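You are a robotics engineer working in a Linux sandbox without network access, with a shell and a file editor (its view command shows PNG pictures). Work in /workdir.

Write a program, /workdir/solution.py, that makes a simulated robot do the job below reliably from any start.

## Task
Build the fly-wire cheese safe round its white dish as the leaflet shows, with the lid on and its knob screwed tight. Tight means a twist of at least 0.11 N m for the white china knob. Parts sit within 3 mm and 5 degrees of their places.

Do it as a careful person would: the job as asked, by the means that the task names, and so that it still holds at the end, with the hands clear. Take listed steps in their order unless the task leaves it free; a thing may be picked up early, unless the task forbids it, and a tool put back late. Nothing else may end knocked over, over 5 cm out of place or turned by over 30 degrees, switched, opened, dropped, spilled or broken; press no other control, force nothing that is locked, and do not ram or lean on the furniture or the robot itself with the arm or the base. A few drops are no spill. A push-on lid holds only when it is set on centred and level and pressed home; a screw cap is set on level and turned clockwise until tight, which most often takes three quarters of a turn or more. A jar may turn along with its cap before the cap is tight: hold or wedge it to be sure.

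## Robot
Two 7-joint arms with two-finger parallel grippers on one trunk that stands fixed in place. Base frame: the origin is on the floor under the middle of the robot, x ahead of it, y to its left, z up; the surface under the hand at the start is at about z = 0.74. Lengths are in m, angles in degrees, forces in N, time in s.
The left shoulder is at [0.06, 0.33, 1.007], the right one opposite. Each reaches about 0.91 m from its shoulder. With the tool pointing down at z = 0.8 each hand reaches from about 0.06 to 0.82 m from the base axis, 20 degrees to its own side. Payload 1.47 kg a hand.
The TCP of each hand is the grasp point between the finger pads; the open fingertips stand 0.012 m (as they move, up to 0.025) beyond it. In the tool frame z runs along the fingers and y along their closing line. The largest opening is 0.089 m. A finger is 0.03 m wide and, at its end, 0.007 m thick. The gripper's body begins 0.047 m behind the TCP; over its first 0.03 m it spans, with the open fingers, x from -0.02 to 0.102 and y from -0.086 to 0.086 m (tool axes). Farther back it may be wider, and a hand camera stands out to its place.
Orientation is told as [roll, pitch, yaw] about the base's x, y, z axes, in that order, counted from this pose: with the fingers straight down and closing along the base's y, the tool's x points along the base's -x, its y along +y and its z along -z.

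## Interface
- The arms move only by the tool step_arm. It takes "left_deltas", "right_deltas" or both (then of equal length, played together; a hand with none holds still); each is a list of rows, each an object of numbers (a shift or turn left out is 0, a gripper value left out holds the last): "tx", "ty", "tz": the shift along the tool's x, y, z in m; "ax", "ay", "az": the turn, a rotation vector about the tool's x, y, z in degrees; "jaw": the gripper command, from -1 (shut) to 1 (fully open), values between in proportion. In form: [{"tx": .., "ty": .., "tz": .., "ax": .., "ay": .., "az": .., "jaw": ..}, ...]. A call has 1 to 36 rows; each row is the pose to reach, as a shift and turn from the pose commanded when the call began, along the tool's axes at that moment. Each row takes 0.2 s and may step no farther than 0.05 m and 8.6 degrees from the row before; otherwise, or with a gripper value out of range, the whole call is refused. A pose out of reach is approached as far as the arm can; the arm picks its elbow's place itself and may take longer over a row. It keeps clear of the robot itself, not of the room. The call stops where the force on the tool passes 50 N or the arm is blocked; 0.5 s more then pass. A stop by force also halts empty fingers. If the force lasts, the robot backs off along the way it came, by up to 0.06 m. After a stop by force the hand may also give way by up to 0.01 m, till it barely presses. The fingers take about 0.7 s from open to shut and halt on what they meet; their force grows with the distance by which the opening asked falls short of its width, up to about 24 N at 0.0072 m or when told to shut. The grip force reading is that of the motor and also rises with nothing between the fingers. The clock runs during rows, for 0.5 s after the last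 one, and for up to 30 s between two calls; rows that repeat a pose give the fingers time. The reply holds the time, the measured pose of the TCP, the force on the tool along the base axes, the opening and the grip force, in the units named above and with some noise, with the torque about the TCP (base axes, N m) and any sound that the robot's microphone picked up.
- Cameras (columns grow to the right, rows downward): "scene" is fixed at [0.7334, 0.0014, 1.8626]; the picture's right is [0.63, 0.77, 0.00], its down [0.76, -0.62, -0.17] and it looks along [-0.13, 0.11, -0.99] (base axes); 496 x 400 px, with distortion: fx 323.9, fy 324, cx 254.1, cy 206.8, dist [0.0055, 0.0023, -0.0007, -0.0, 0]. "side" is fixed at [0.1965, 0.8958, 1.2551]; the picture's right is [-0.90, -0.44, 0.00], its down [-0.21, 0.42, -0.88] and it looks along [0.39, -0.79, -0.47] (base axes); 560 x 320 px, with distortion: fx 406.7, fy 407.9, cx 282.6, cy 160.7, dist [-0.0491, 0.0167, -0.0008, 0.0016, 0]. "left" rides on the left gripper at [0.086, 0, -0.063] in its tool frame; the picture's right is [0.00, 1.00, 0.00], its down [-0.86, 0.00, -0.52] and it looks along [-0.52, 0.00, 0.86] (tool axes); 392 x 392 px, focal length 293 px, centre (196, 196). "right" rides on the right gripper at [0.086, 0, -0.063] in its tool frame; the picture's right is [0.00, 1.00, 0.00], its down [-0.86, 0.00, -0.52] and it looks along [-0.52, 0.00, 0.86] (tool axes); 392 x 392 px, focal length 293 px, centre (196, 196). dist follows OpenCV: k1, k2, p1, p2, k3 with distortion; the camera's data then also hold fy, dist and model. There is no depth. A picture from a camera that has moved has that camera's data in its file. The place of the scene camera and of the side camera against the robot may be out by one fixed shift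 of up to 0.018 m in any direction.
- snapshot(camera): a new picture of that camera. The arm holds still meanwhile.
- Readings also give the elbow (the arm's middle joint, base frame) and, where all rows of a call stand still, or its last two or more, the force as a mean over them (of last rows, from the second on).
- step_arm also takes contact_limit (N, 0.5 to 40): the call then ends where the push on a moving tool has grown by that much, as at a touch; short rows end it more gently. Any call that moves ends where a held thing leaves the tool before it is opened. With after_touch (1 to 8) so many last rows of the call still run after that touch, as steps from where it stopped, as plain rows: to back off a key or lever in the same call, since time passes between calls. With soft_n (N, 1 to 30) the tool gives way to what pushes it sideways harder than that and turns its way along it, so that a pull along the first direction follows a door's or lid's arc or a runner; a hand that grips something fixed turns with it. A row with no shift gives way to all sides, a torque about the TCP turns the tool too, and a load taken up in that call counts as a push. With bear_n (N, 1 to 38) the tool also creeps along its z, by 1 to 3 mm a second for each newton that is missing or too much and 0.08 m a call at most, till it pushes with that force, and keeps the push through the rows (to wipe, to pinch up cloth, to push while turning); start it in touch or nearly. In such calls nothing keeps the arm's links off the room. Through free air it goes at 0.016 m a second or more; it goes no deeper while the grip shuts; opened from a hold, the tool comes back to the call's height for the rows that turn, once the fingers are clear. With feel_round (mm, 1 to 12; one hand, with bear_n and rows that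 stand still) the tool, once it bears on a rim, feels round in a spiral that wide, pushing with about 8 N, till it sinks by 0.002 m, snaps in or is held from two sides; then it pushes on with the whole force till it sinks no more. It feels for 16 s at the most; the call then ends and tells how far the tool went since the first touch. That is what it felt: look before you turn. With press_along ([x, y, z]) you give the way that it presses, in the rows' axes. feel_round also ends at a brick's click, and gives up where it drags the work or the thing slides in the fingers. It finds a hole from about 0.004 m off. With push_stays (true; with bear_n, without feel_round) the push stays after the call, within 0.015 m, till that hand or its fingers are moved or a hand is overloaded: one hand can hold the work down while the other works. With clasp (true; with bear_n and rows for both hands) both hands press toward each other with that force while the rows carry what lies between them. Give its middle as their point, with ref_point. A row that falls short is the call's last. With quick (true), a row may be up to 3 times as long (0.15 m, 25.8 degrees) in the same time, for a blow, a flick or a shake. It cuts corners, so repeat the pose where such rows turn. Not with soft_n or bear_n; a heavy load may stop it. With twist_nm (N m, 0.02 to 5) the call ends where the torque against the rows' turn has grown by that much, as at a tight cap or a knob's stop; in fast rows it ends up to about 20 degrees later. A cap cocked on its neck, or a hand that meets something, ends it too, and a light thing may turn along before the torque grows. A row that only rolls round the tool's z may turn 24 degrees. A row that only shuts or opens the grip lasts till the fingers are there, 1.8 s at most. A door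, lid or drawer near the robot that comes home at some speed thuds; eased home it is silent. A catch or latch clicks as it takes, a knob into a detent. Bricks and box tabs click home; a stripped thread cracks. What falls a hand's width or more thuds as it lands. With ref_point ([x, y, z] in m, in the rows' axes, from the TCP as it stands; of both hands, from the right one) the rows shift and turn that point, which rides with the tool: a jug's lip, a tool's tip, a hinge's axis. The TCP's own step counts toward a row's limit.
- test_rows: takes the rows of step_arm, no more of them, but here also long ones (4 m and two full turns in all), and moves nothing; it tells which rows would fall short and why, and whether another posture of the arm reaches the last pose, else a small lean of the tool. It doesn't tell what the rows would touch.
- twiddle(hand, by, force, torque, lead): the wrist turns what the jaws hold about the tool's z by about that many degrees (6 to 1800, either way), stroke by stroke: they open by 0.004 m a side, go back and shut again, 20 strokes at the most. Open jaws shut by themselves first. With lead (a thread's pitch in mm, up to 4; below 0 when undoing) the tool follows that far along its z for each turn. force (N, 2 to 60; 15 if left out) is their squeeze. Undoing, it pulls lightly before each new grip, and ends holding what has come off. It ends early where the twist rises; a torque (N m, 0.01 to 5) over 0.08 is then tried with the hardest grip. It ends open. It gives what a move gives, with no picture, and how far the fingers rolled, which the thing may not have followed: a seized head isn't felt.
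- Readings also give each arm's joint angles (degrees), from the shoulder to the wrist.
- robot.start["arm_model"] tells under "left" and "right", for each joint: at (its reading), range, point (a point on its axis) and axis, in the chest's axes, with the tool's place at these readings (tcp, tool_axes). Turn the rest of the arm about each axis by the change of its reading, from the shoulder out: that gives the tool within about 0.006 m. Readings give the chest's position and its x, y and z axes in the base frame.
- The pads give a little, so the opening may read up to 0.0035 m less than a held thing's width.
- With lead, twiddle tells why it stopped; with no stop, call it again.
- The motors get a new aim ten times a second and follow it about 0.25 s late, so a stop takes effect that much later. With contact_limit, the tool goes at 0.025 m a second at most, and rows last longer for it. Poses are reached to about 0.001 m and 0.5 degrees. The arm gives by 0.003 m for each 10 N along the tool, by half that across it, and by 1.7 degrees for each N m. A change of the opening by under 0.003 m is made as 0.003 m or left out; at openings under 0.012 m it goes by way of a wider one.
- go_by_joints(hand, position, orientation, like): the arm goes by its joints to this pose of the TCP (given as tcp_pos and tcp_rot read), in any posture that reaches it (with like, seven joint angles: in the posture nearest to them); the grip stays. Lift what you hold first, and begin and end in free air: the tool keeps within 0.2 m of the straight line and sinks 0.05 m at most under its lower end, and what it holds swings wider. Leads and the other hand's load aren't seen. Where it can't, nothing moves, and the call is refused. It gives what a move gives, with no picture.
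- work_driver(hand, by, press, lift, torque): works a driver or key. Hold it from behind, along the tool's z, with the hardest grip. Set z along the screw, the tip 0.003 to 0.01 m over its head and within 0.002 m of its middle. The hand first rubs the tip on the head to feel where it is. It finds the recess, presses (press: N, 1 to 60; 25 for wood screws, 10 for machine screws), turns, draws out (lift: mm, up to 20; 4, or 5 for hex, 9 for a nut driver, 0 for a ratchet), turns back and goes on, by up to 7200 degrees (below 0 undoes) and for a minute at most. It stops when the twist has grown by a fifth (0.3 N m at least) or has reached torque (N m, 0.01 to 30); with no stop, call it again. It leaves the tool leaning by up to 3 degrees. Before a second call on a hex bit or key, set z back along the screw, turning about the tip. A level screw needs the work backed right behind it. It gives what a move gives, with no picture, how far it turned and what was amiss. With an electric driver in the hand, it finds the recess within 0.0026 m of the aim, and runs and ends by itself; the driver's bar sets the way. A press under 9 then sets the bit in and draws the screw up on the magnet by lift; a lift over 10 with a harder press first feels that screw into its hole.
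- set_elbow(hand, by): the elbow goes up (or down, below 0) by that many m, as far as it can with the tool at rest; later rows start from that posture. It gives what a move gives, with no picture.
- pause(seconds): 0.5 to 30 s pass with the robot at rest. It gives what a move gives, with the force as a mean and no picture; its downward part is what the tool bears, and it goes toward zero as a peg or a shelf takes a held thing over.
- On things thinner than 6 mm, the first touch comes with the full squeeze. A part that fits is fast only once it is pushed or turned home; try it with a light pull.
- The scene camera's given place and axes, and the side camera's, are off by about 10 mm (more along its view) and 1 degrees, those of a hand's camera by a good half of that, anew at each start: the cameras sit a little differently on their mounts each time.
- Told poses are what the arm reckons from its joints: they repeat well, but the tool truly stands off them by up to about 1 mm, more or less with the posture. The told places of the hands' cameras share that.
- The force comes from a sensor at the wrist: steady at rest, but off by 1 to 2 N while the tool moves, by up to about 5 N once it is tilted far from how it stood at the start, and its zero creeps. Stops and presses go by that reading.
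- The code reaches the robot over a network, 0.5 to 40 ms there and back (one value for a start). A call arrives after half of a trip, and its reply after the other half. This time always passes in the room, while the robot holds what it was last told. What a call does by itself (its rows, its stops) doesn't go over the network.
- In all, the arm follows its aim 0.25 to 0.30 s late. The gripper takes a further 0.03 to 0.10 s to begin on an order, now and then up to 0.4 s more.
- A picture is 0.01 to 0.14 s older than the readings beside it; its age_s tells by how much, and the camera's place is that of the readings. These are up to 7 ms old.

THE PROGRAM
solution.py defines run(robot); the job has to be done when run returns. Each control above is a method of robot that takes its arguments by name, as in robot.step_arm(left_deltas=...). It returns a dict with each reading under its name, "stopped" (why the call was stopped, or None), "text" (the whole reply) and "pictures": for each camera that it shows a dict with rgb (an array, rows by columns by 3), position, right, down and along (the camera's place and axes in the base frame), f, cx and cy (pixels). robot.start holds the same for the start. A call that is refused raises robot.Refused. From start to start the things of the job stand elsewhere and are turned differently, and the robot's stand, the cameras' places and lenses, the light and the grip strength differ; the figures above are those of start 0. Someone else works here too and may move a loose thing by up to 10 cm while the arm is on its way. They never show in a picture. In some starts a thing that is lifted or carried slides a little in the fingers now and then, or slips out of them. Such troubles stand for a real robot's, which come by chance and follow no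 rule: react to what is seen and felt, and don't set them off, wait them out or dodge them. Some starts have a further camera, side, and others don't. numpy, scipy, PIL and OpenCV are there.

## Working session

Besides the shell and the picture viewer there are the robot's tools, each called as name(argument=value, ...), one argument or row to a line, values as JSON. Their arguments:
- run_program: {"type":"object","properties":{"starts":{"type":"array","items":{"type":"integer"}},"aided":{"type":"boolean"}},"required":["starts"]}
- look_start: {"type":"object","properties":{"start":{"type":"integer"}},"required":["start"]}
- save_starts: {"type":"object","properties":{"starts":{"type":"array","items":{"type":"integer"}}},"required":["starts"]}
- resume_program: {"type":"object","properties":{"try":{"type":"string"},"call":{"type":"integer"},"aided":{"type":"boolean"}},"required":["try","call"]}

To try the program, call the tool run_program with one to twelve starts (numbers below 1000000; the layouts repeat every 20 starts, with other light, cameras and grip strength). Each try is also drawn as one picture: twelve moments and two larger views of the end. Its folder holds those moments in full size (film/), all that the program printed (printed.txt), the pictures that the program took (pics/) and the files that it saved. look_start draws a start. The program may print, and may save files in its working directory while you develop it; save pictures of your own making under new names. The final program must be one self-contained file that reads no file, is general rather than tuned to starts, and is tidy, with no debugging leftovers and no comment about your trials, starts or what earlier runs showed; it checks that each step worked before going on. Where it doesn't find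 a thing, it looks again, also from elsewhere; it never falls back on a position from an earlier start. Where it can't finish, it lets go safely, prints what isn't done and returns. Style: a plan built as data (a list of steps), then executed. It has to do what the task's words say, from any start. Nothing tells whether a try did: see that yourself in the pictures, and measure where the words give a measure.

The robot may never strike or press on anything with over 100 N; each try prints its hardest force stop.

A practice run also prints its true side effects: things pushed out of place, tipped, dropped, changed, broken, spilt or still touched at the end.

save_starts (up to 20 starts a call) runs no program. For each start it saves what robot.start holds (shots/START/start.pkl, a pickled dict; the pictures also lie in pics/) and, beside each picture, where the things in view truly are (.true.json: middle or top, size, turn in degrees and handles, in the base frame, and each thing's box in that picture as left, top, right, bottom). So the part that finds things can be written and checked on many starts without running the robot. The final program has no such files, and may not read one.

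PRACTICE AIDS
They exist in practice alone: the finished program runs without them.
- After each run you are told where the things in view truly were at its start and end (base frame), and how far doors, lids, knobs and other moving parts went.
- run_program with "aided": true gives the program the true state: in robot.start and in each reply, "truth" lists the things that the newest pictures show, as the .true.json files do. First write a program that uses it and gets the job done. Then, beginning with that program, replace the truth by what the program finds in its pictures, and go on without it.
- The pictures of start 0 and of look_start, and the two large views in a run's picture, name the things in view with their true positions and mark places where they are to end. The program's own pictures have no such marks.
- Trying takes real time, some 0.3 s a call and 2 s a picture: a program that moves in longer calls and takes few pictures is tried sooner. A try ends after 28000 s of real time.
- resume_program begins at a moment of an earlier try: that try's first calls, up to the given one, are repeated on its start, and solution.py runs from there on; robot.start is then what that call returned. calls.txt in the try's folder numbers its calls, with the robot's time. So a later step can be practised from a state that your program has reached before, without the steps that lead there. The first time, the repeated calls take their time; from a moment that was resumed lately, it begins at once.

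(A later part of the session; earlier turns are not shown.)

View /workdir/pics/scenes0.png

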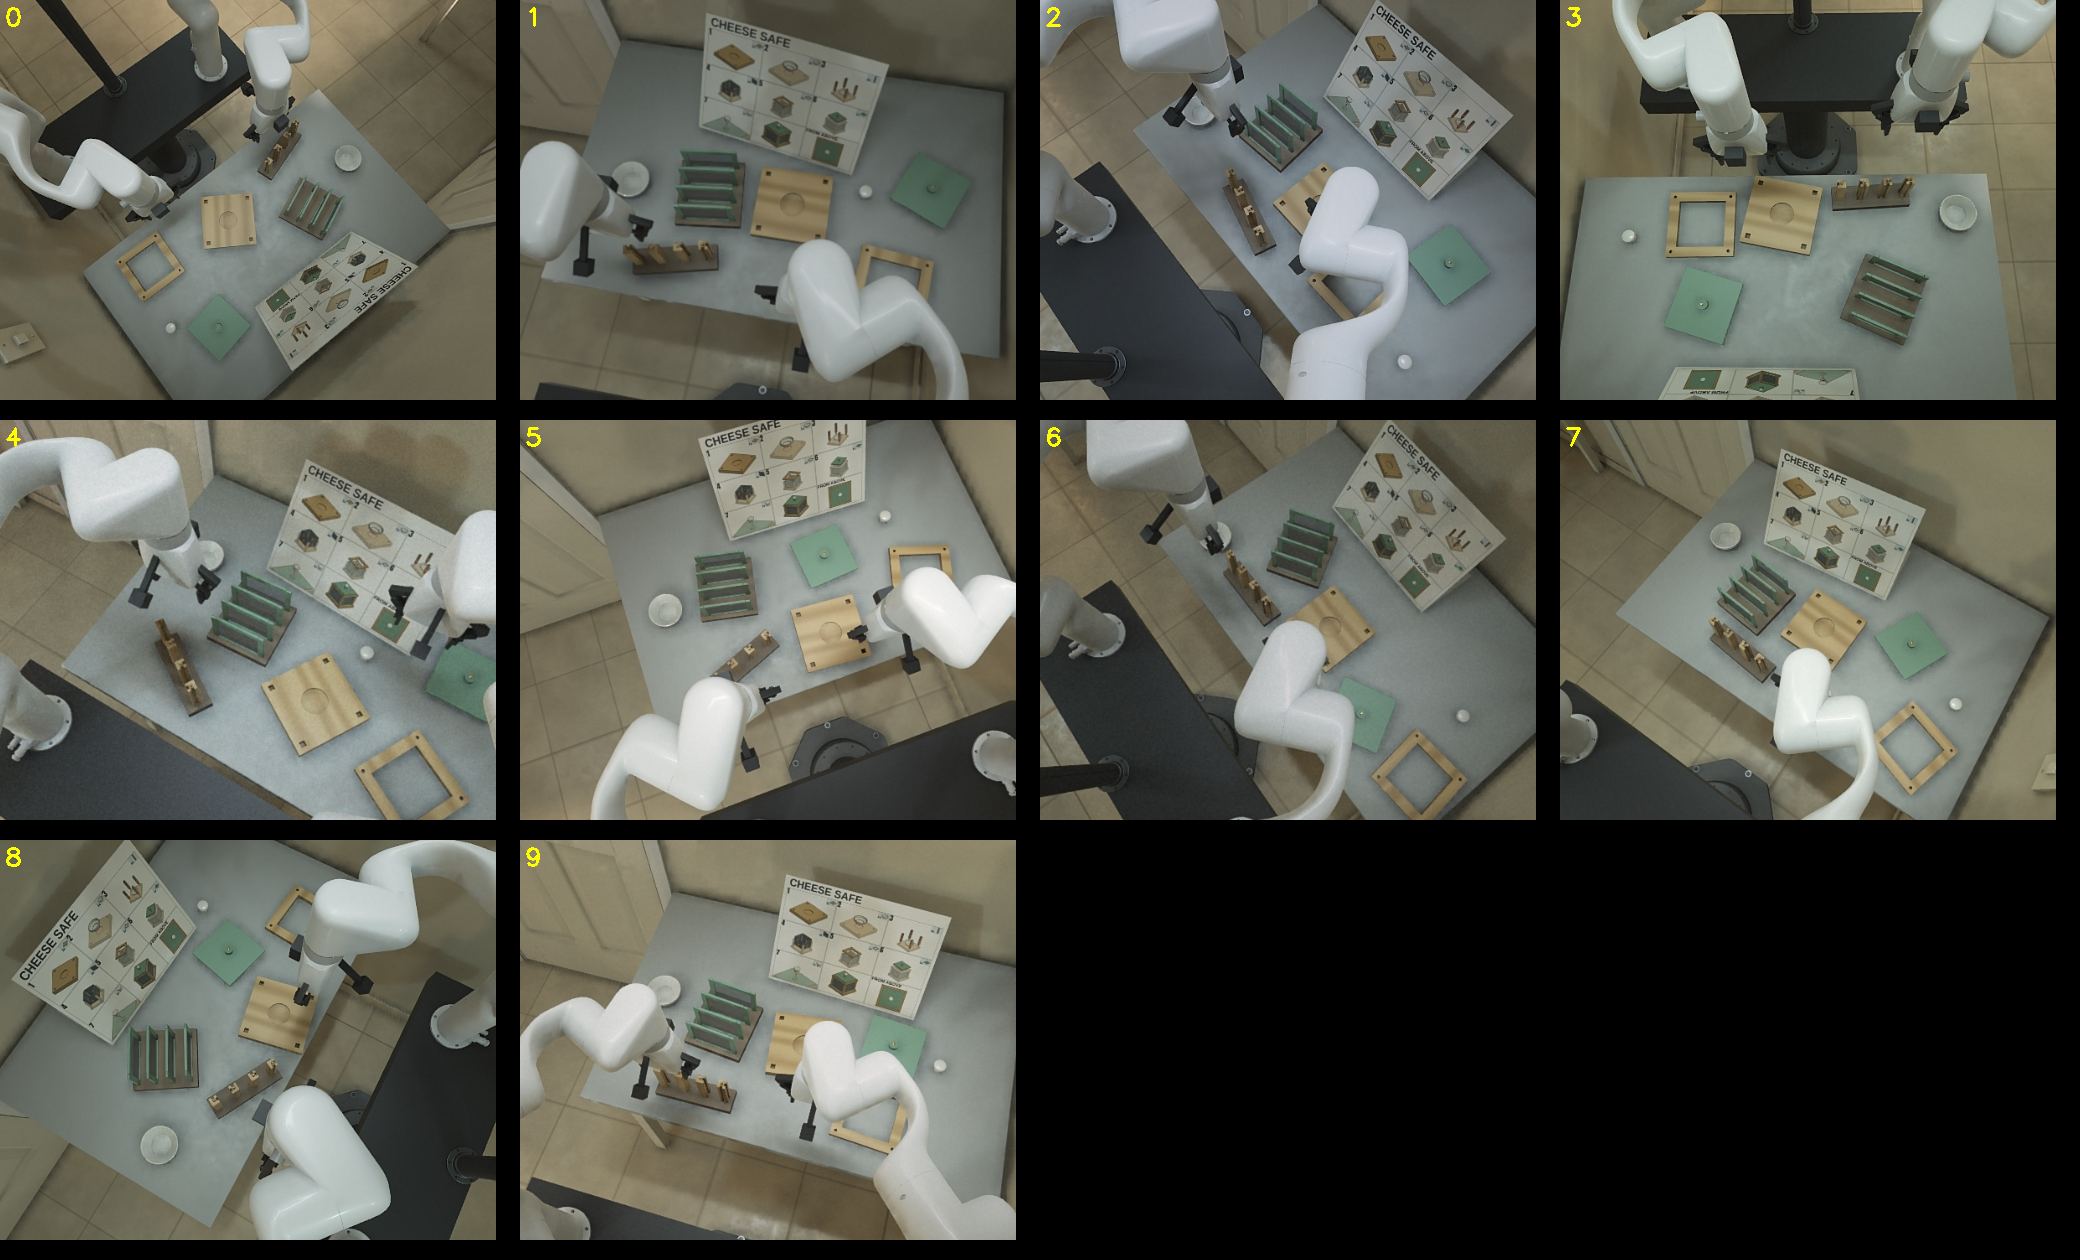

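View /workdir/pics/scenes1.png

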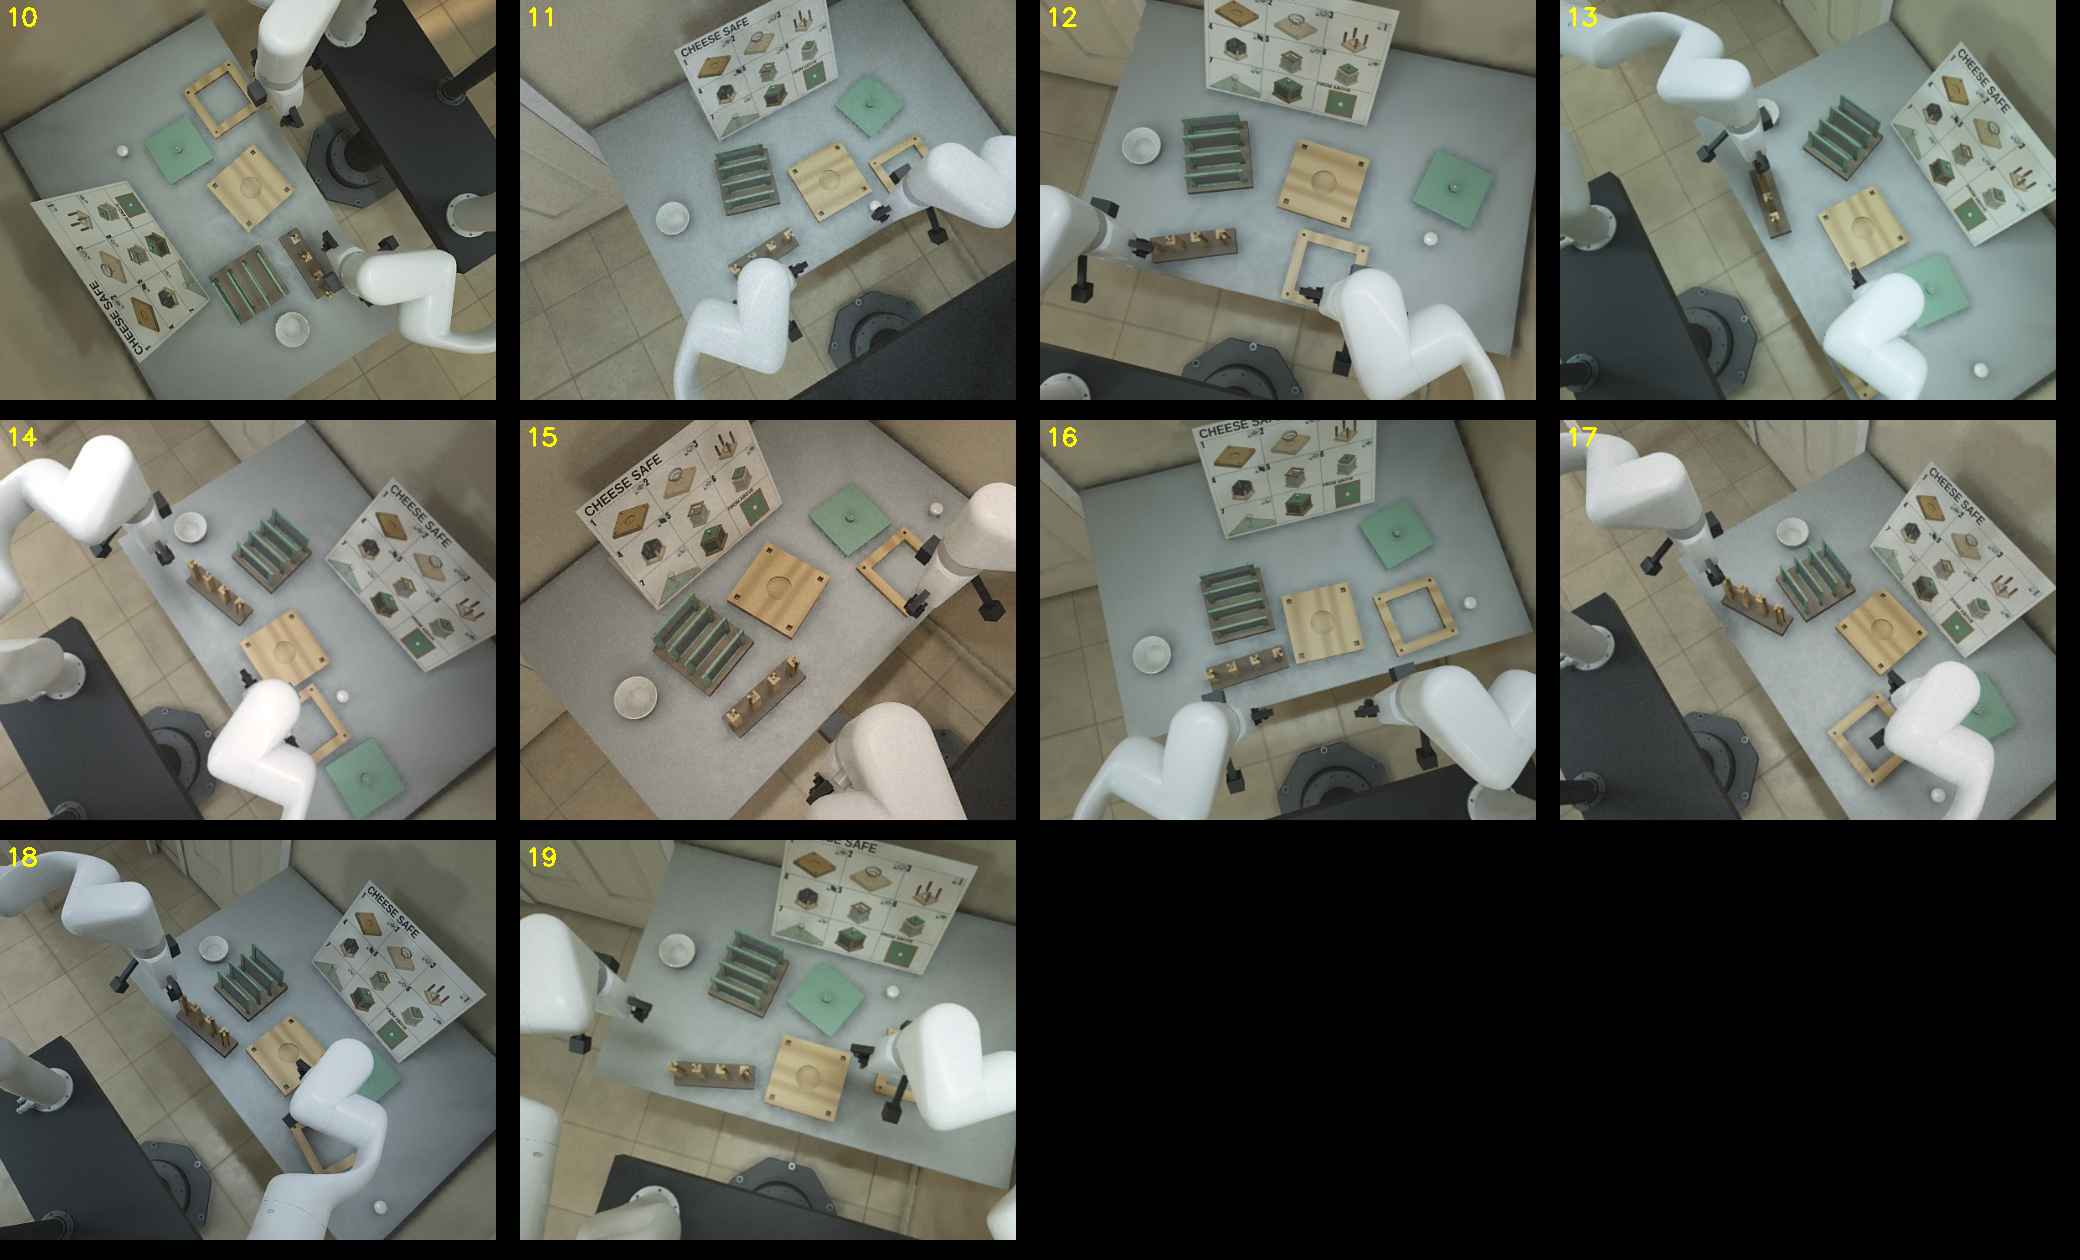

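```bash
cd /workdir; mkdir -p dev; cat > dev/explib.py <<'E'
import numpy as np, cv2, pickle, time
from scipy.spatial.transform import Rotation as Rot
R0=np.diag([-1.,1.,-1.])
def rpy(r,p,y): return Rot.from_euler('xyz',[r,p,y],degrees=True).as_matrix()@R0
class Arm:
    def __init__(s,robot,side):
        s.robot=robot; s.side=side; s.take(robot.start); s.sync()
    def take(s,r):
        s.r=r; s.p=np.array(r[s.side+'_tcp_pos']); s.R=rpy(*r[s.side+'_tcp_rot']); s.q=r[s.side+'_joint angles']
    def sync(s): s.cp=s.p.copy(); s.cR=s.R.copy()
    def rows(s,p,R,step=0.04,astep=8.0,jaw=None):
        d=s.cR.T@(np.array(p)-s.cp); rv=Rot.from_matrix(s.cR.T@R).as_rotvec(degrees=True)
        n=int(max(1,np.ceil(np.linalg.norm(d)/step),np.ceil(np.linalg.norm(rv)/astep)))
        out=[]
        for i in range(1,n+1):
            a=d*i/n; b=rv*i/n
            row=dict(tx=a[0],ty=a[1],tz=a[2],ax=b[0],ay=b[1],az=b[2])
            if jaw is not None: row['jaw']=jaw
            out.append({k:float(v) for k,v in row.items()})
        return out
    def go(s,p,R=None,step=0.04,astep=8.0,jaw=None,hold=0,**kw):
        if R is None: R=s.cR
        rows=s.rows(p,R,step,astep,jaw); rows+= [rows[-1]]*hold
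        r=s.robot.step_arm(**{s.side+'_deltas':rows},**kw); s.take(r)
        if r['stopped'] or np.linalg.norm(s.p-p)>0.004:
            print('STOP/short',r['stopped'],s.p-p, r['text'][-300:]); s.sync()
        else: s.cp=np.array(p,float); s.cR=R
        return r
    def snap(s,name):
        r=s.robot.snapshot(camera=s.side); pic=r['pictures'][s.side]
        cv2.imwrite(name+'.png',pic['rgb'][:,:,::-1]); pickle.dump(r,open(name+'.pkl','wb'))
        return pic
    def look(s,target,dist,yaw=0,pitch=0,roll=0,**kw):
        R=rpy(roll,pitch,yaw); along=R@np.array([-0.517,0,0.856]); cam=np.array(target)-along*dist
        return s.go(cam-R@np.array([0.086,0,-0.063]),R,**kw)
E
cat dev/explib.py > solution.py; cat >> solution.py <<'E'
def run(robot):
    print(robot.start.keys()); 
    L=Arm(robot,'left'); R=Arm(robot,'right')
    t=time.time()
    r=L.go([0.35,0.4,1.05]); print(time.time()-t, r.keys(), list(r['pictures'])); print(r['text'])
    c=np.array([0.736,-0.122,0.873])
    R.go([0.45,-0.2,1.05])
    R.look(c,0.40,yaw=-6,pitch=-24); R.snap('leaf_all'); print(R.r['text'])
    u=np.array([-0.1045,-0.9945,0]); v=np.array([0.57*0.9945,-0.57*0.1045,0.82])
    for i in (-1,0,1):
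        for j in (1,0,-1):
            R.look(c+u*i*0.135+v*(j*0.09-0.015+0.02*0),0.19,yaw=-6,pitch=-24); R.snap(f'leaf_{i}_{j}')
E
```

```text
(no output)
```

run_program(
  starts=[4],
  aided=true,
)

```text
start 4: the program ran to its end; ended at 22 s after 22 calls; force stops 0; side effects: none; picture: runs/002_start4/film.png
truly, at the start (base frame, m): oak safe base middle [0.402, -0.175, 0.751], turned -123.0 degrees; grooved corner post middle [0.355, 0.19, 0.811], turned -123.0 degrees; fly-wire panel middle [0.436, 0.045, 0.798], turned -88.0 degrees; grooved corner post middle [0.326, 0.144, 0.811], turned -33.0 degrees; fly-wire panel middle [0.482, 0.046, 0.798], turned -88.0 degrees; grooved corner post middle [0.297, 0.099, 0.811], turned -123.0 degrees; fly-wire panel middle [0.528, 0.048, 0.798], turned -88.0 degrees; grooved corner post middle [0.268, 0.053, 0.811], turned 147.0 degrees; fly-wire panel middle [0.574, 0.049, 0.798], turned -88.0 degrees; white cheese dish middle [0.61, 0.248, 0.754], turned -180.0 degrees; square top frame middle [0.343, -0.432, 0.747], turned -120.0 degrees; green safe lid middle [0.625, -0.457, 0.759], turned -91.0 degrees; white china knob middle [0.568, -0.229, 0.754], turned 96.0 degrees; post rack middle [0.312, 0.122, 0.751], turned -123.0 degrees; cheese safe leaflet middle [0.736, -0.122, 0.873], turned -96.0 degrees; panel rack middle [0.505, 0.047, 0.75], turned -88.0 degrees
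truly, at the end (base frame, m): oak safe base middle [0.402, -0.175, 0.751], turned -123.0 degrees; grooved corner post middle [0.355, 0.19, 0.811], turned -123.0 degrees; fly-wire panel middle [0.436, 0.045, 0.798], turned -88.0 degrees; grooved corner post middle [0.326, 0.144, 0.811], turned -33.0 degrees; fly-wire panel middle [0.482, 0.046, 0.798], turned -88.0 degrees; grooved corner post middle [0.297, 0.099, 0.811], turned -123.0 degrees; fly-wire panel middle [0.528, 0.048, 0.798], turned -88.0 degrees; grooved corner post middle [0.268, 0.053, 0.811], turned 147.0 degrees; fly-wire panel middle [0.574, 0.049, 0.798], turned -88.0 degrees; white cheese dish middle [0.61, 0.248, 0.754], turned -180.0 degrees; square top frame middle [0.343, -0.432, 0.747], turned -120.0 degrees; green safe lid middle [0.625, -0.457, 0.759], turned -91.0 degrees; white china knob middle [0.568, -0.229, 0.754], turned 96.0 degrees; cheese safe leaflet middle [0.736, -0.122, 0.873], turned -96.0 degrees; panel rack middle [0.505, 0.047, 0.75], turned -88.0 degrees; post rack middle [0.312, 0.122, 0.751], turned -123.0 degrees
dict_keys(['stopped', 'text', 'time', 'left_tcp_pos', 'left_tcp_rot', 'left_contact_force', 'left_wrist_torque', 'left_opening', 'left_finger_force', 'left_joint angles', 'left_elbow', 'right_tcp_pos', 'right_tcp_rot', 'right_contact_force', 'right_wrist_torque', 'right_opening', 'right_finger_force', 'right_joint angles', 'right_elbow', 'chest position', 'chest axes', 'truth', 'pictures', 'arm_model'])
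0.648550271987915 dict_keys(['stopped', 'text', 'time', 'left_tcp_pos', 'left_tcp_rot', 'left_contact_force', 'left_wrist_torque', 'left_opening', 'left_finger_force', 'left_joint angles', 'left_elbow', 'right_tcp_pos', 'right_tcp_rot', 'right_contact_force', 'right_wrist_torque', 'right_opening', 'right_finger_force', 'right_joint angles', 'right_elbow', "left joints allow a turn about the tool's z of", 'chest position', 'chest axes', 'truth', 'pictures']) []
time: 2.2
left_tcp_pos: [0.3502, 0.3998, 1.0494]
left_tcp_rot: [-0.2, 0.0, 0.0]
left_contact_force: [0.2, -0.3, 0.2]
left_wrist_torque: [0.03, 0.02, 0.01]
left_opening: 0.0887
left_finger_force: 0.1
left_joint angles: [43.9, -50.0, -37.8, 133.2, -27.9, 90.0, -162.7]
left_elbow: [-0.0598, 0.4902, 1.227]
right_tcp_pos: [0.5312, -0.3001, 1.0273]
right_tcp_rot: [0.0, 0.0, -0.1]
right_contact_force: [0.1, 0.0, -0.1]
right_wrist_torque: [0.0, 0.02, 0.01]
right_opening: 0.0887
right_finger_force: 0.1
right_joint angles: [-80.3, 29.8, 100.0, 106.9, -29.7, 80.2, -153.2]
right_elbow: [0.1341, -0.4569, 1.2661]
left joints allow a turn about the tool's z of: [70.0, -360.0]
chest position: [-0.0, -0.0001, 1.007]
chest axes: [[1.0, 0.0001, 0.0], [-0.0001, 1.0, 0.0001], [0.0, -0.0001, 1.0]]
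time: 4.9
left_tcp_pos: [0.3504, 0.3998, 1.0503]
left_tcp_rot: [0.0, 0.0, 0.1]
left_contact_force: [0.2, 0.3, -0.4]
left_wrist_torque: [-0.04, 0.03, 0.0]
left_opening: 0.0887
left_finger_force: 0.1
left_joint angles: [43.9, -49.9, -37.7, 133.0, -27.9, 90.2, -162.6]
left_elbow: [-0.0598, 0.4902, 1.227]
right_tcp_pos: [0.5136, -0.0985, 1.0798]
right_tcp_rot: [0.2, -23.6, -6.2]
right_contact_force: [0.8, 0.1, 0.0]
right_wrist_torque: [-0.01, 0.08, 0.0]
right_opening: 0.0887
right_finger_force: 0.0
right_joint angles: [-84.1, 16.8, 124.2, 113.5, -34.6, 62.6, -121.9]
right_elbow: [0.1091, -0.3821, 1.2957]
right joints allow a turn about the tool's z of: [300.0, -70.0]
chest position: [0.0001, 0.0, 1.007]
chest axes: [[1.0, 0.0, -0.0001], [0.0, 1.0, 0.0], [0.0001, 0.0, 1.0]]
```

```bash
cd /workdir; ls runs/002_start4 runs/002_start4/*/; cat runs/002_start4/calls.txt; cd runs/002_start4; python3 -c "
import cv2,numpy as np
im=cv2.imread('leaf_all.png')[::-1,::-1]; cv2.imwrite('/workdir/pics/a.png',cv2.resize(im,None,fx=3,fy=3,interpolation=cv2.INTER_CUBIC))
g=np.vstack([np.hstack([cv2.imread(f'leaf_{i}_{j}.png')[::-1,::-1] for i in (-1,0,1)]) for j in (1,0,-1)])
cv2.imwrite('/workdir/pics/b.png',cv2.resize(g,None,fx=1.5,fy=1.5,interpolation=cv2.INTER_CUBIC))
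"
```

```text
runs/002_start4:
calls.txt
film
film.png
leaf_-1_-1.pkl
leaf_-1_-1.png
leaf_-1_0.pkl
leaf_-1_0.png
leaf_-1_1.pkl
leaf_-1_1.png
leaf_0_-1.pkl
leaf_0_-1.png
leaf_0_0.pkl
leaf_0_0.png
leaf_0_1.pkl
leaf_0_1.png
leaf_1_-1.pkl
leaf_1_-1.png
leaf_1_0.pkl
leaf_1_0.png
leaf_1_1.pkl
leaf_1_1.png
leaf_all.pkl
leaf_all.png
pics
printed.txt
solution.py

runs/002_start4/film/:
00_0s.png
01_0s.png
02_8s.png
03_8s.png
04_8s.png
05_13s.png
06_13s.png
07_18s.png
08_18s.png
09_18s.png
10_22s.png
11_22s.png

runs/002_start4/pics/:
000_left.json
000_left.png
000_right.json
000_right.png
000_scene.json
000_scene.png
000_side.json
000_side.png
004_right.json
004_right.png
007_right.json
007_right.png
009_right.json
009_right.png
011_right.json
011_right.png
014_right.json
014_right.png
016_right.json
016_right.png
018_right.json
018_right.png
021_right.json
021_right.png
023_right.json
023_right.png
025_right.json
025_right.png
1 2.2 s step_arm
2 3.6 s step_arm
3 4.9 s step_arm
4 5.0 s snapshot
5 7.8 s step_arm
6 7.8 s snapshot
7 9.2 s step_arm
8 9.2 s snapshot
9 11.2 s step_arm
10 11.2 s snapshot
11 13.2 s step_arm
12 13.2 s snapshot
13 14.5 s step_arm
14 14.6 s snapshot
15 15.7 s step_arm
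16 15.8 s snapshot
17 18.4 s step_arm
18 18.4 s snapshot
19 20.4 s step_arm
20 20.4 s snapshot
21 21.6 s step_arm
22 21.6 s snapshot
```

View /workdir/pics/a.png

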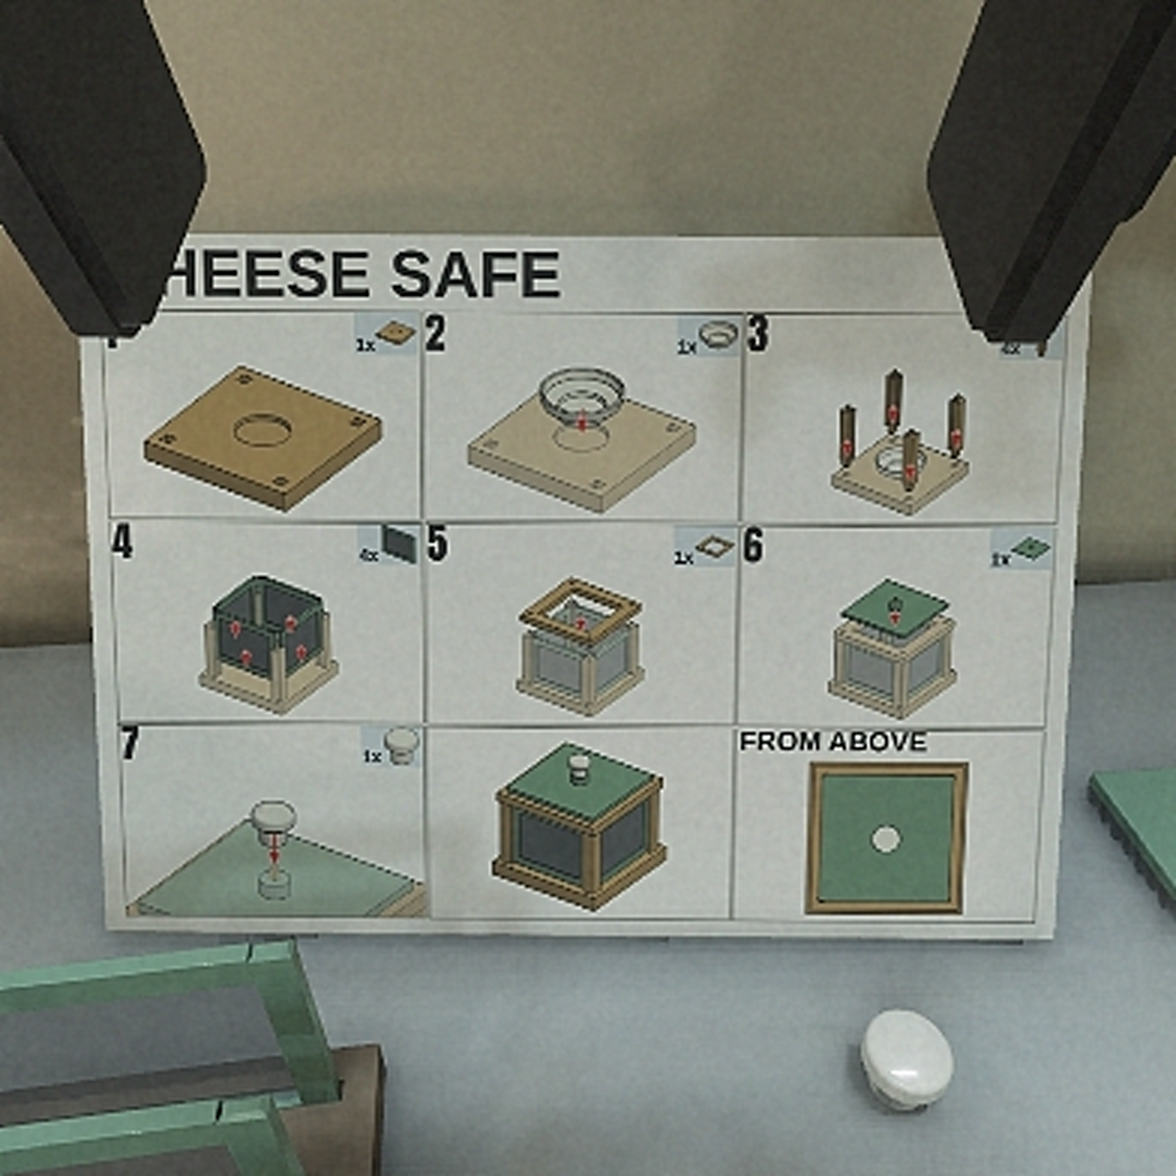

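View /workdir/pics/b.png

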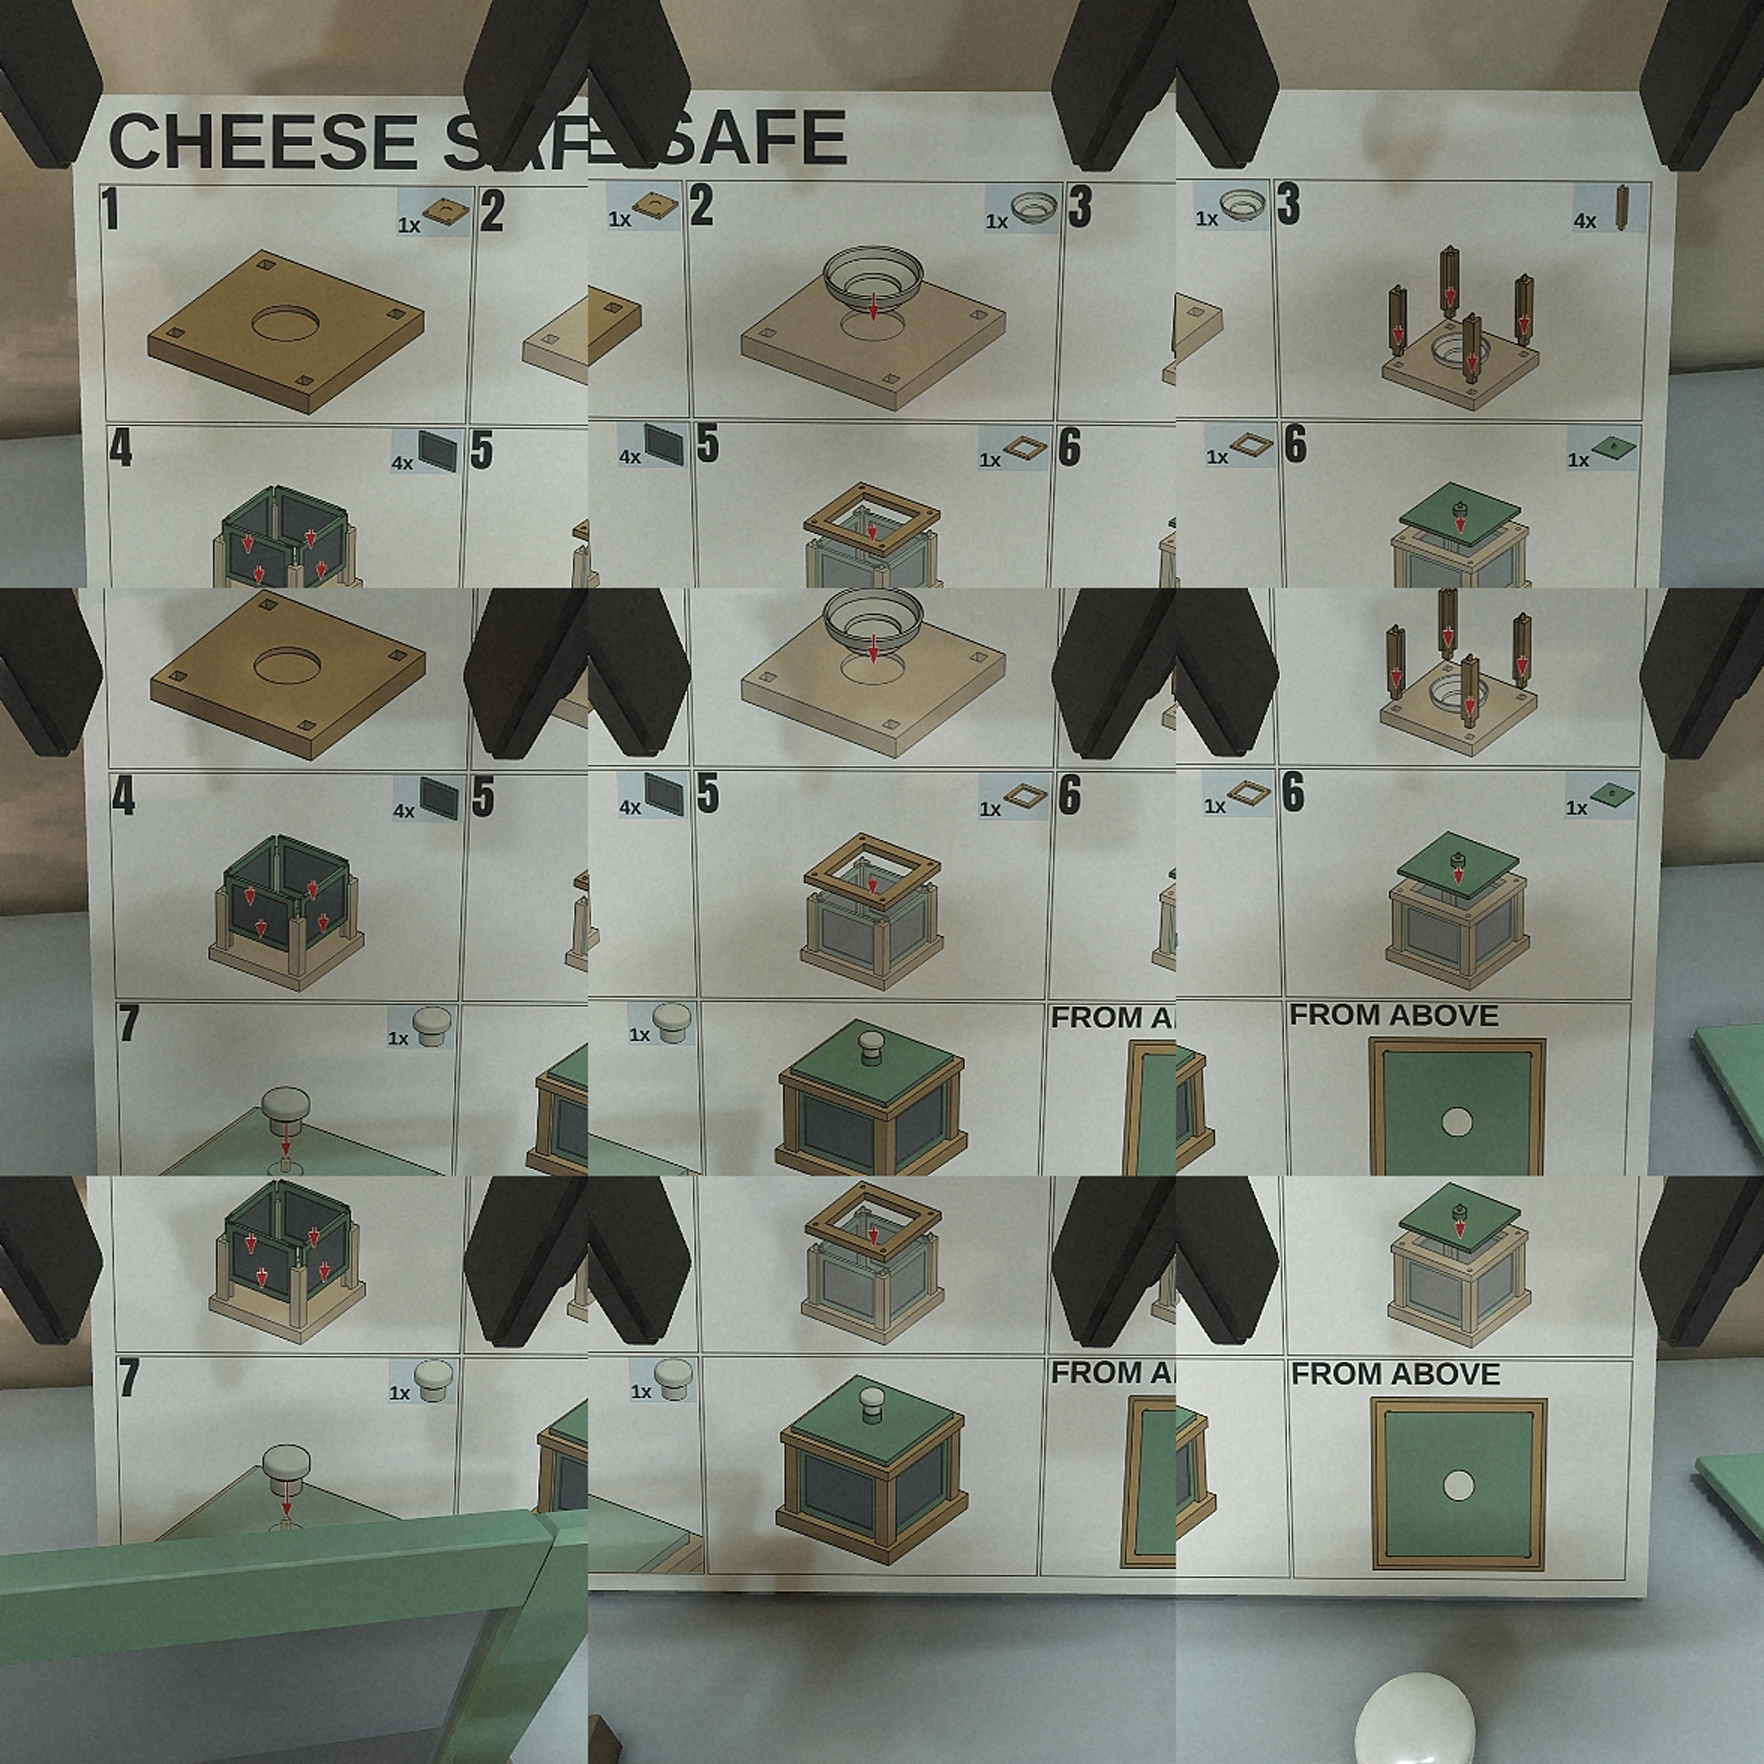

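```bash
cd /workdir; cat dev/explib.py > solution.py; cat >> solution.py <<'E'
def run(robot):
    L=Arm(robot,'left'); R=Arm(robot,'right')
    L.go([0.40,0.4,1.05])
    b=np.array([0.566,0.011,0.762])
    for i,(y,p,d) in enumerate([(0,0,0.30),(0,20,0.25),(56,0,0.28),(-34,10,0.25),(100,15,0.27)]):
        R.look(b,d,yaw=y,pitch=p); R.snap(f'base{i}'); print(R.r['text'].split('right_joint')[1][:60])
    R.look(b,0.3,yaw=0)
    h=b+np.array([-0.0695*np.sqrt(2)*np.cos(np.radians(11)),-0.0695*np.sqrt(2)*np.sin(np.radians(11)),0])
    R.look(h+[0.03,0,0],0.15,yaw=0,pitch=0); R.snap('hole0')
    R.go([0.45,-0.25,0.98],rpy(0,0,0))
    f=np.array([0.519,-0.289,0.754])
    for i,(y,p,d) in enumerate([(0,0,0.28),(-40,20,0.25),(50,10,0.25)]):
        R.look(f,d,yaw=y,pitch=p); R.snap(f'frame{i}')
    f=np.array([0.82,-0.231,0.76])
    for i,(y,p,d) in enumerate([(0,0,0.26),(30,-10,0.22),(8,-30,0.20),(8,-20,0.14)]):
        R.look(f,d,yaw=y,pitch=p); R.snap(f'lid{i}')
    R.go([0.6,-0.3,0.95],rpy(0,0,0))
    f=np.array([0.723,-0.352,0.755])
    for i,(y,p,d) in enumerate([(0,0,0.17),(30,-35,0.14)]):
        R.look(f,d,yaw=y,pitch=p); R.snap(f'knob{i}')
    R.go([0.45,-0.3,1.0],rpy(0,0,0))
    f=np.array([0.491,0.307,0.85])
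    for i,(y,p,d) in enumerate([(17,0,0.26),(17,20,0.25),(-40,10,0.25)]):
        L.look(f,d,yaw=y,pitch=p); L.snap(f'posts{i}')
    f=np.array([0.499,0.281,0.877])
    for i,(y,p,d) in enumerate([(17,0,0.19),(-28,0,0.19),(-73,0,0.19)]):
        L.look(f+rpy(0,0,y)@np.array([-0.03,0,0.03]),d,yaw=y,pitch=p); L.snap(f'post{i}')
    L.go([0.6,0.3,1.0],rpy(0,0,0))
    f=np.array([0.715,0.261,0.82])
    for i,(y,p,d) in enumerate([(22,0,0.28),(-20,10,0.26),(-68,10,0.25)]):
        L.look(f,d,yaw=y,pitch=p); L.snap(f'panels{i}')
    L.go([0.6,0.4,1.0],rpy(0,0,0))
    f=np.array([0.663,0.478,0.755])
    for i,(y,p,d) in enumerate([(0,0,0.22),(20,-30,0.22)]):
        L.look(f,d,yaw=y,pitch=p); L.snap(f'dish{i}')
    L.go([0.6,0.4,1.0],rpy(0,0,0))
E
cat > dev/mont.py <<'E'
import sys,cv2,numpy as np
def mont(files,out,cols=3,sc=1.5,flip=True):
    ims=[]
    for f in files:
        im=cv2.imread(f) if isinstance(f,str) else f
        if flip: im=im[::-1,::-1]
        im=cv2.resize(im,None,fx=sc,fy=sc,interpolation=cv2.INTER_CUBIC)
        if isinstance(f,str): cv2.putText(im,f.split('/')[-1][:-4],(5,im.shape[0]-8),0,0.6,(0,255,255),1)
        ims.append(im)
    h=max(i.shape[0] for i in ims); w=max(i.shape[1] for i in ims)
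    ims=[cv2.copyMakeBorder(i,0,h-i.shape[0],0,w-i.shape[1],cv2.BORDER_CONSTANT) for i in ims]
    while len(ims)%cols: ims.append(np.zeros_like(ims[0]))
    cv2.imwrite(out,np.vstack([np.hstack(ims[i:i+cols]) for i in range(0,len(ims),cols)]))
if __name__=='__main__':
    mont(sys.argv[4:],sys.argv[1],int(sys.argv[2]),abs(float(sys.argv[3])),float(sys.argv[3])>0)
E
```

```text
(no output)
```

run_program(
  starts=[0],
  aided=true,
)

```text
start 0: the program ran to its end; ended at 63 s after 60 calls; force stops 0; side effects: pressed on wall left with the arm or base; picture: runs/003_start0/film.png
truly, at the start (base frame, m): oak safe base middle [0.566, 0.011, 0.751], turned 146.0 degrees; grooved corner post middle [0.468, 0.384, 0.811], turned -73.0 degrees; fly-wire panel middle [0.651, 0.235, 0.798], turned -68.0 degrees; grooved corner post middle [0.484, 0.333, 0.811], turned 17.0 degrees; fly-wire panel middle [0.694, 0.252, 0.798], turned -68.0 degrees; grooved corner post middle [0.499, 0.281, 0.811], turned -73.0 degrees; fly-wire panel middle [0.737, 0.269, 0.798], turned -68.0 degrees; grooved corner post middle [0.515, 0.229, 0.811], turned -163.0 degrees; fly-wire panel middle [0.779, 0.286, 0.798], turned -68.0 degrees; white cheese dish middle [0.663, 0.478, 0.754], turned 108.0 degrees; square top frame middle [0.519, -0.289, 0.747], turned -92.0 degrees; green safe lid middle [0.82, -0.231, 0.759], turned -172.0 degrees; white china knob middle [0.723, -0.352, 0.754], turned -78.0 degrees; post rack middle [0.491, 0.307, 0.751], turned -73.0 degrees; panel rack middle [0.715, 0.261, 0.75], turned -68.0 degrees; living room light switch middle [0.55, -0.487, 1.15], slid to -0.0 (shut 0.0, open 0.003)
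truly, at the end (base frame, m): oak safe base middle [0.566, 0.011, 0.751], turned 146.0 degrees; grooved corner post middle [0.468, 0.384, 0.811], turned -73.0 degrees; fly-wire panel middle [0.651, 0.235, 0.798], turned -68.0 degrees; grooved corner post middle [0.484, 0.333, 0.811], turned 17.0 degrees; fly-wire panel middle [0.694, 0.252, 0.798], turned -68.0 degrees; grooved corner post middle [0.499, 0.281, 0.811], turned -73.0 degrees; fly-wire panel middle [0.737, 0.269, 0.798], turned -68.0 degrees; grooved corner post middle [0.515, 0.229, 0.811], turned -163.0 degrees; fly-wire panel middle [0.779, 0.286, 0.798], turned -68.0 degrees; white cheese dish middle [0.663, 0.478, 0.754], turned 108.0 degrees; square top frame middle [0.519, -0.289, 0.747], turned -92.0 degrees; green safe lid middle [0.82, -0.231, 0.759], turned -172.0 degrees; white china knob middle [0.723, -0.352, 0.754], turned -78.0 degrees; post rack middle [0.491, 0.307, 0.751], turned -73.0 degrees; panel rack middle [0.715, 0.261, 0.75], turned -68.0 degrees; cheese safe leaflet middle [0.952, 0.104, 0.873], turned -92.0 degrees
truly, parts that move: living room light switch slides from 0 (shut) to 3 (open) mm: -0 at the start, -0 to -0 on the way, -0 at the end
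e arm was blocked (upper arm on something outside); the commanded pose is now the measured one [-0.0565  0.2229 -0.0963] ion: [-0.0001, 0.0001, 1.007]
chest axes: [[1.0, 0.0, 0.0001], [0.0, 1.0, -0.0002], [-0.0001, 0.0002, 1.0]]
hardest press of base, trunk or arm so far: 36 N
stops so far: 9
stopped in row 2 (right hand): the arm was blocked (upper arm on something outside); the commanded pose is now the measured one
STOP/short stopped in row 2 (right hand): the arm was blocked; the commanded pose is now the measured one [-0.17841  0.2768   0.01468] r arm leant on something, up to 39 N
chest position: [-0.0, -0.0001, 1.007]
chest axes: [[1.0, 0.0, 0.0], [0.0, 1.0, 0.0], [0.0, 0.0, 1.0]]
hardest press of base, trunk or arm so far: 36 N
stops so far: 10
stopped in row 2 (right hand): the arm was blocked; the commanded pose is now the measured one
STOP/short stopped in row 2 (right hand): the arm was blocked (upper arm on something outside); the commanded pose is now the measured one [-0.16102788  0.28742262  0.03182729] 002, -0.0004, 1.007]
chest axes: [[1.0, -0.0001, -0.0001], [0.0001, 1.0, 0.0003], [0.0001, -0.0003, 1.0]]
hardest press of base, trunk or arm so far: 206 N
stops so far: 11
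stopped in row 2 (right hand): the arm was blocked (upper arm on something outside); the commanded pose is now the measured one
STOP/short stopped in row 2 (right hand): the arm was blocked (upper arm on something outside); the commanded pose is now the measured one [ 0.0903  0.2257 -0.1575]  N
chest position: [-0.0, -0.0001, 1.007]
chest axes: [[1.0, 0.0, 0.0], [0.0, 1.0, 0.0], [0.0, 0.0, 1.0]]
hardest press of base, trunk or arm so far: 206 N
stops so far: 12
stopped in row 2 (right hand): the arm was blocked (upper arm on something outside); the commanded pose is now the measured one
STOP/short None [-0.01    0.0255  0.0009]  -109.0, 122.0, -120.6]
right_elbow: [0.3318, -0.404, 0.911]
left joints allow a turn about the tool's z of: [50.0, -290.0]
chest position: [-0.0, -0.0001, 1.007]
chest axes: [[1.0, 0.0001, 0.0], [-0.0001, 1.0, 0.0], [0.0, 0.0, 1.0]]
hardest press of base, trunk or arm so far: 206 N
stops so far: 12
STOP/short None [-0.01646692 -0.00987991  0.00938375] -108.9, 121.9, -120.6]
right_elbow: [0.332, -0.4049, 0.911]
left joints allow a turn about the tool's z of: [0.0, -350.0]
chest position: [0.0001, -0.0002, 1.007]
chest axes: [[1.0, 0.0, -0.0001], [0.0, 1.0, 0.0], [0.0001, 0.0, 1.0]]
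hardest press of base, trunk or arm so far: 206 N
stops so far: 12
```

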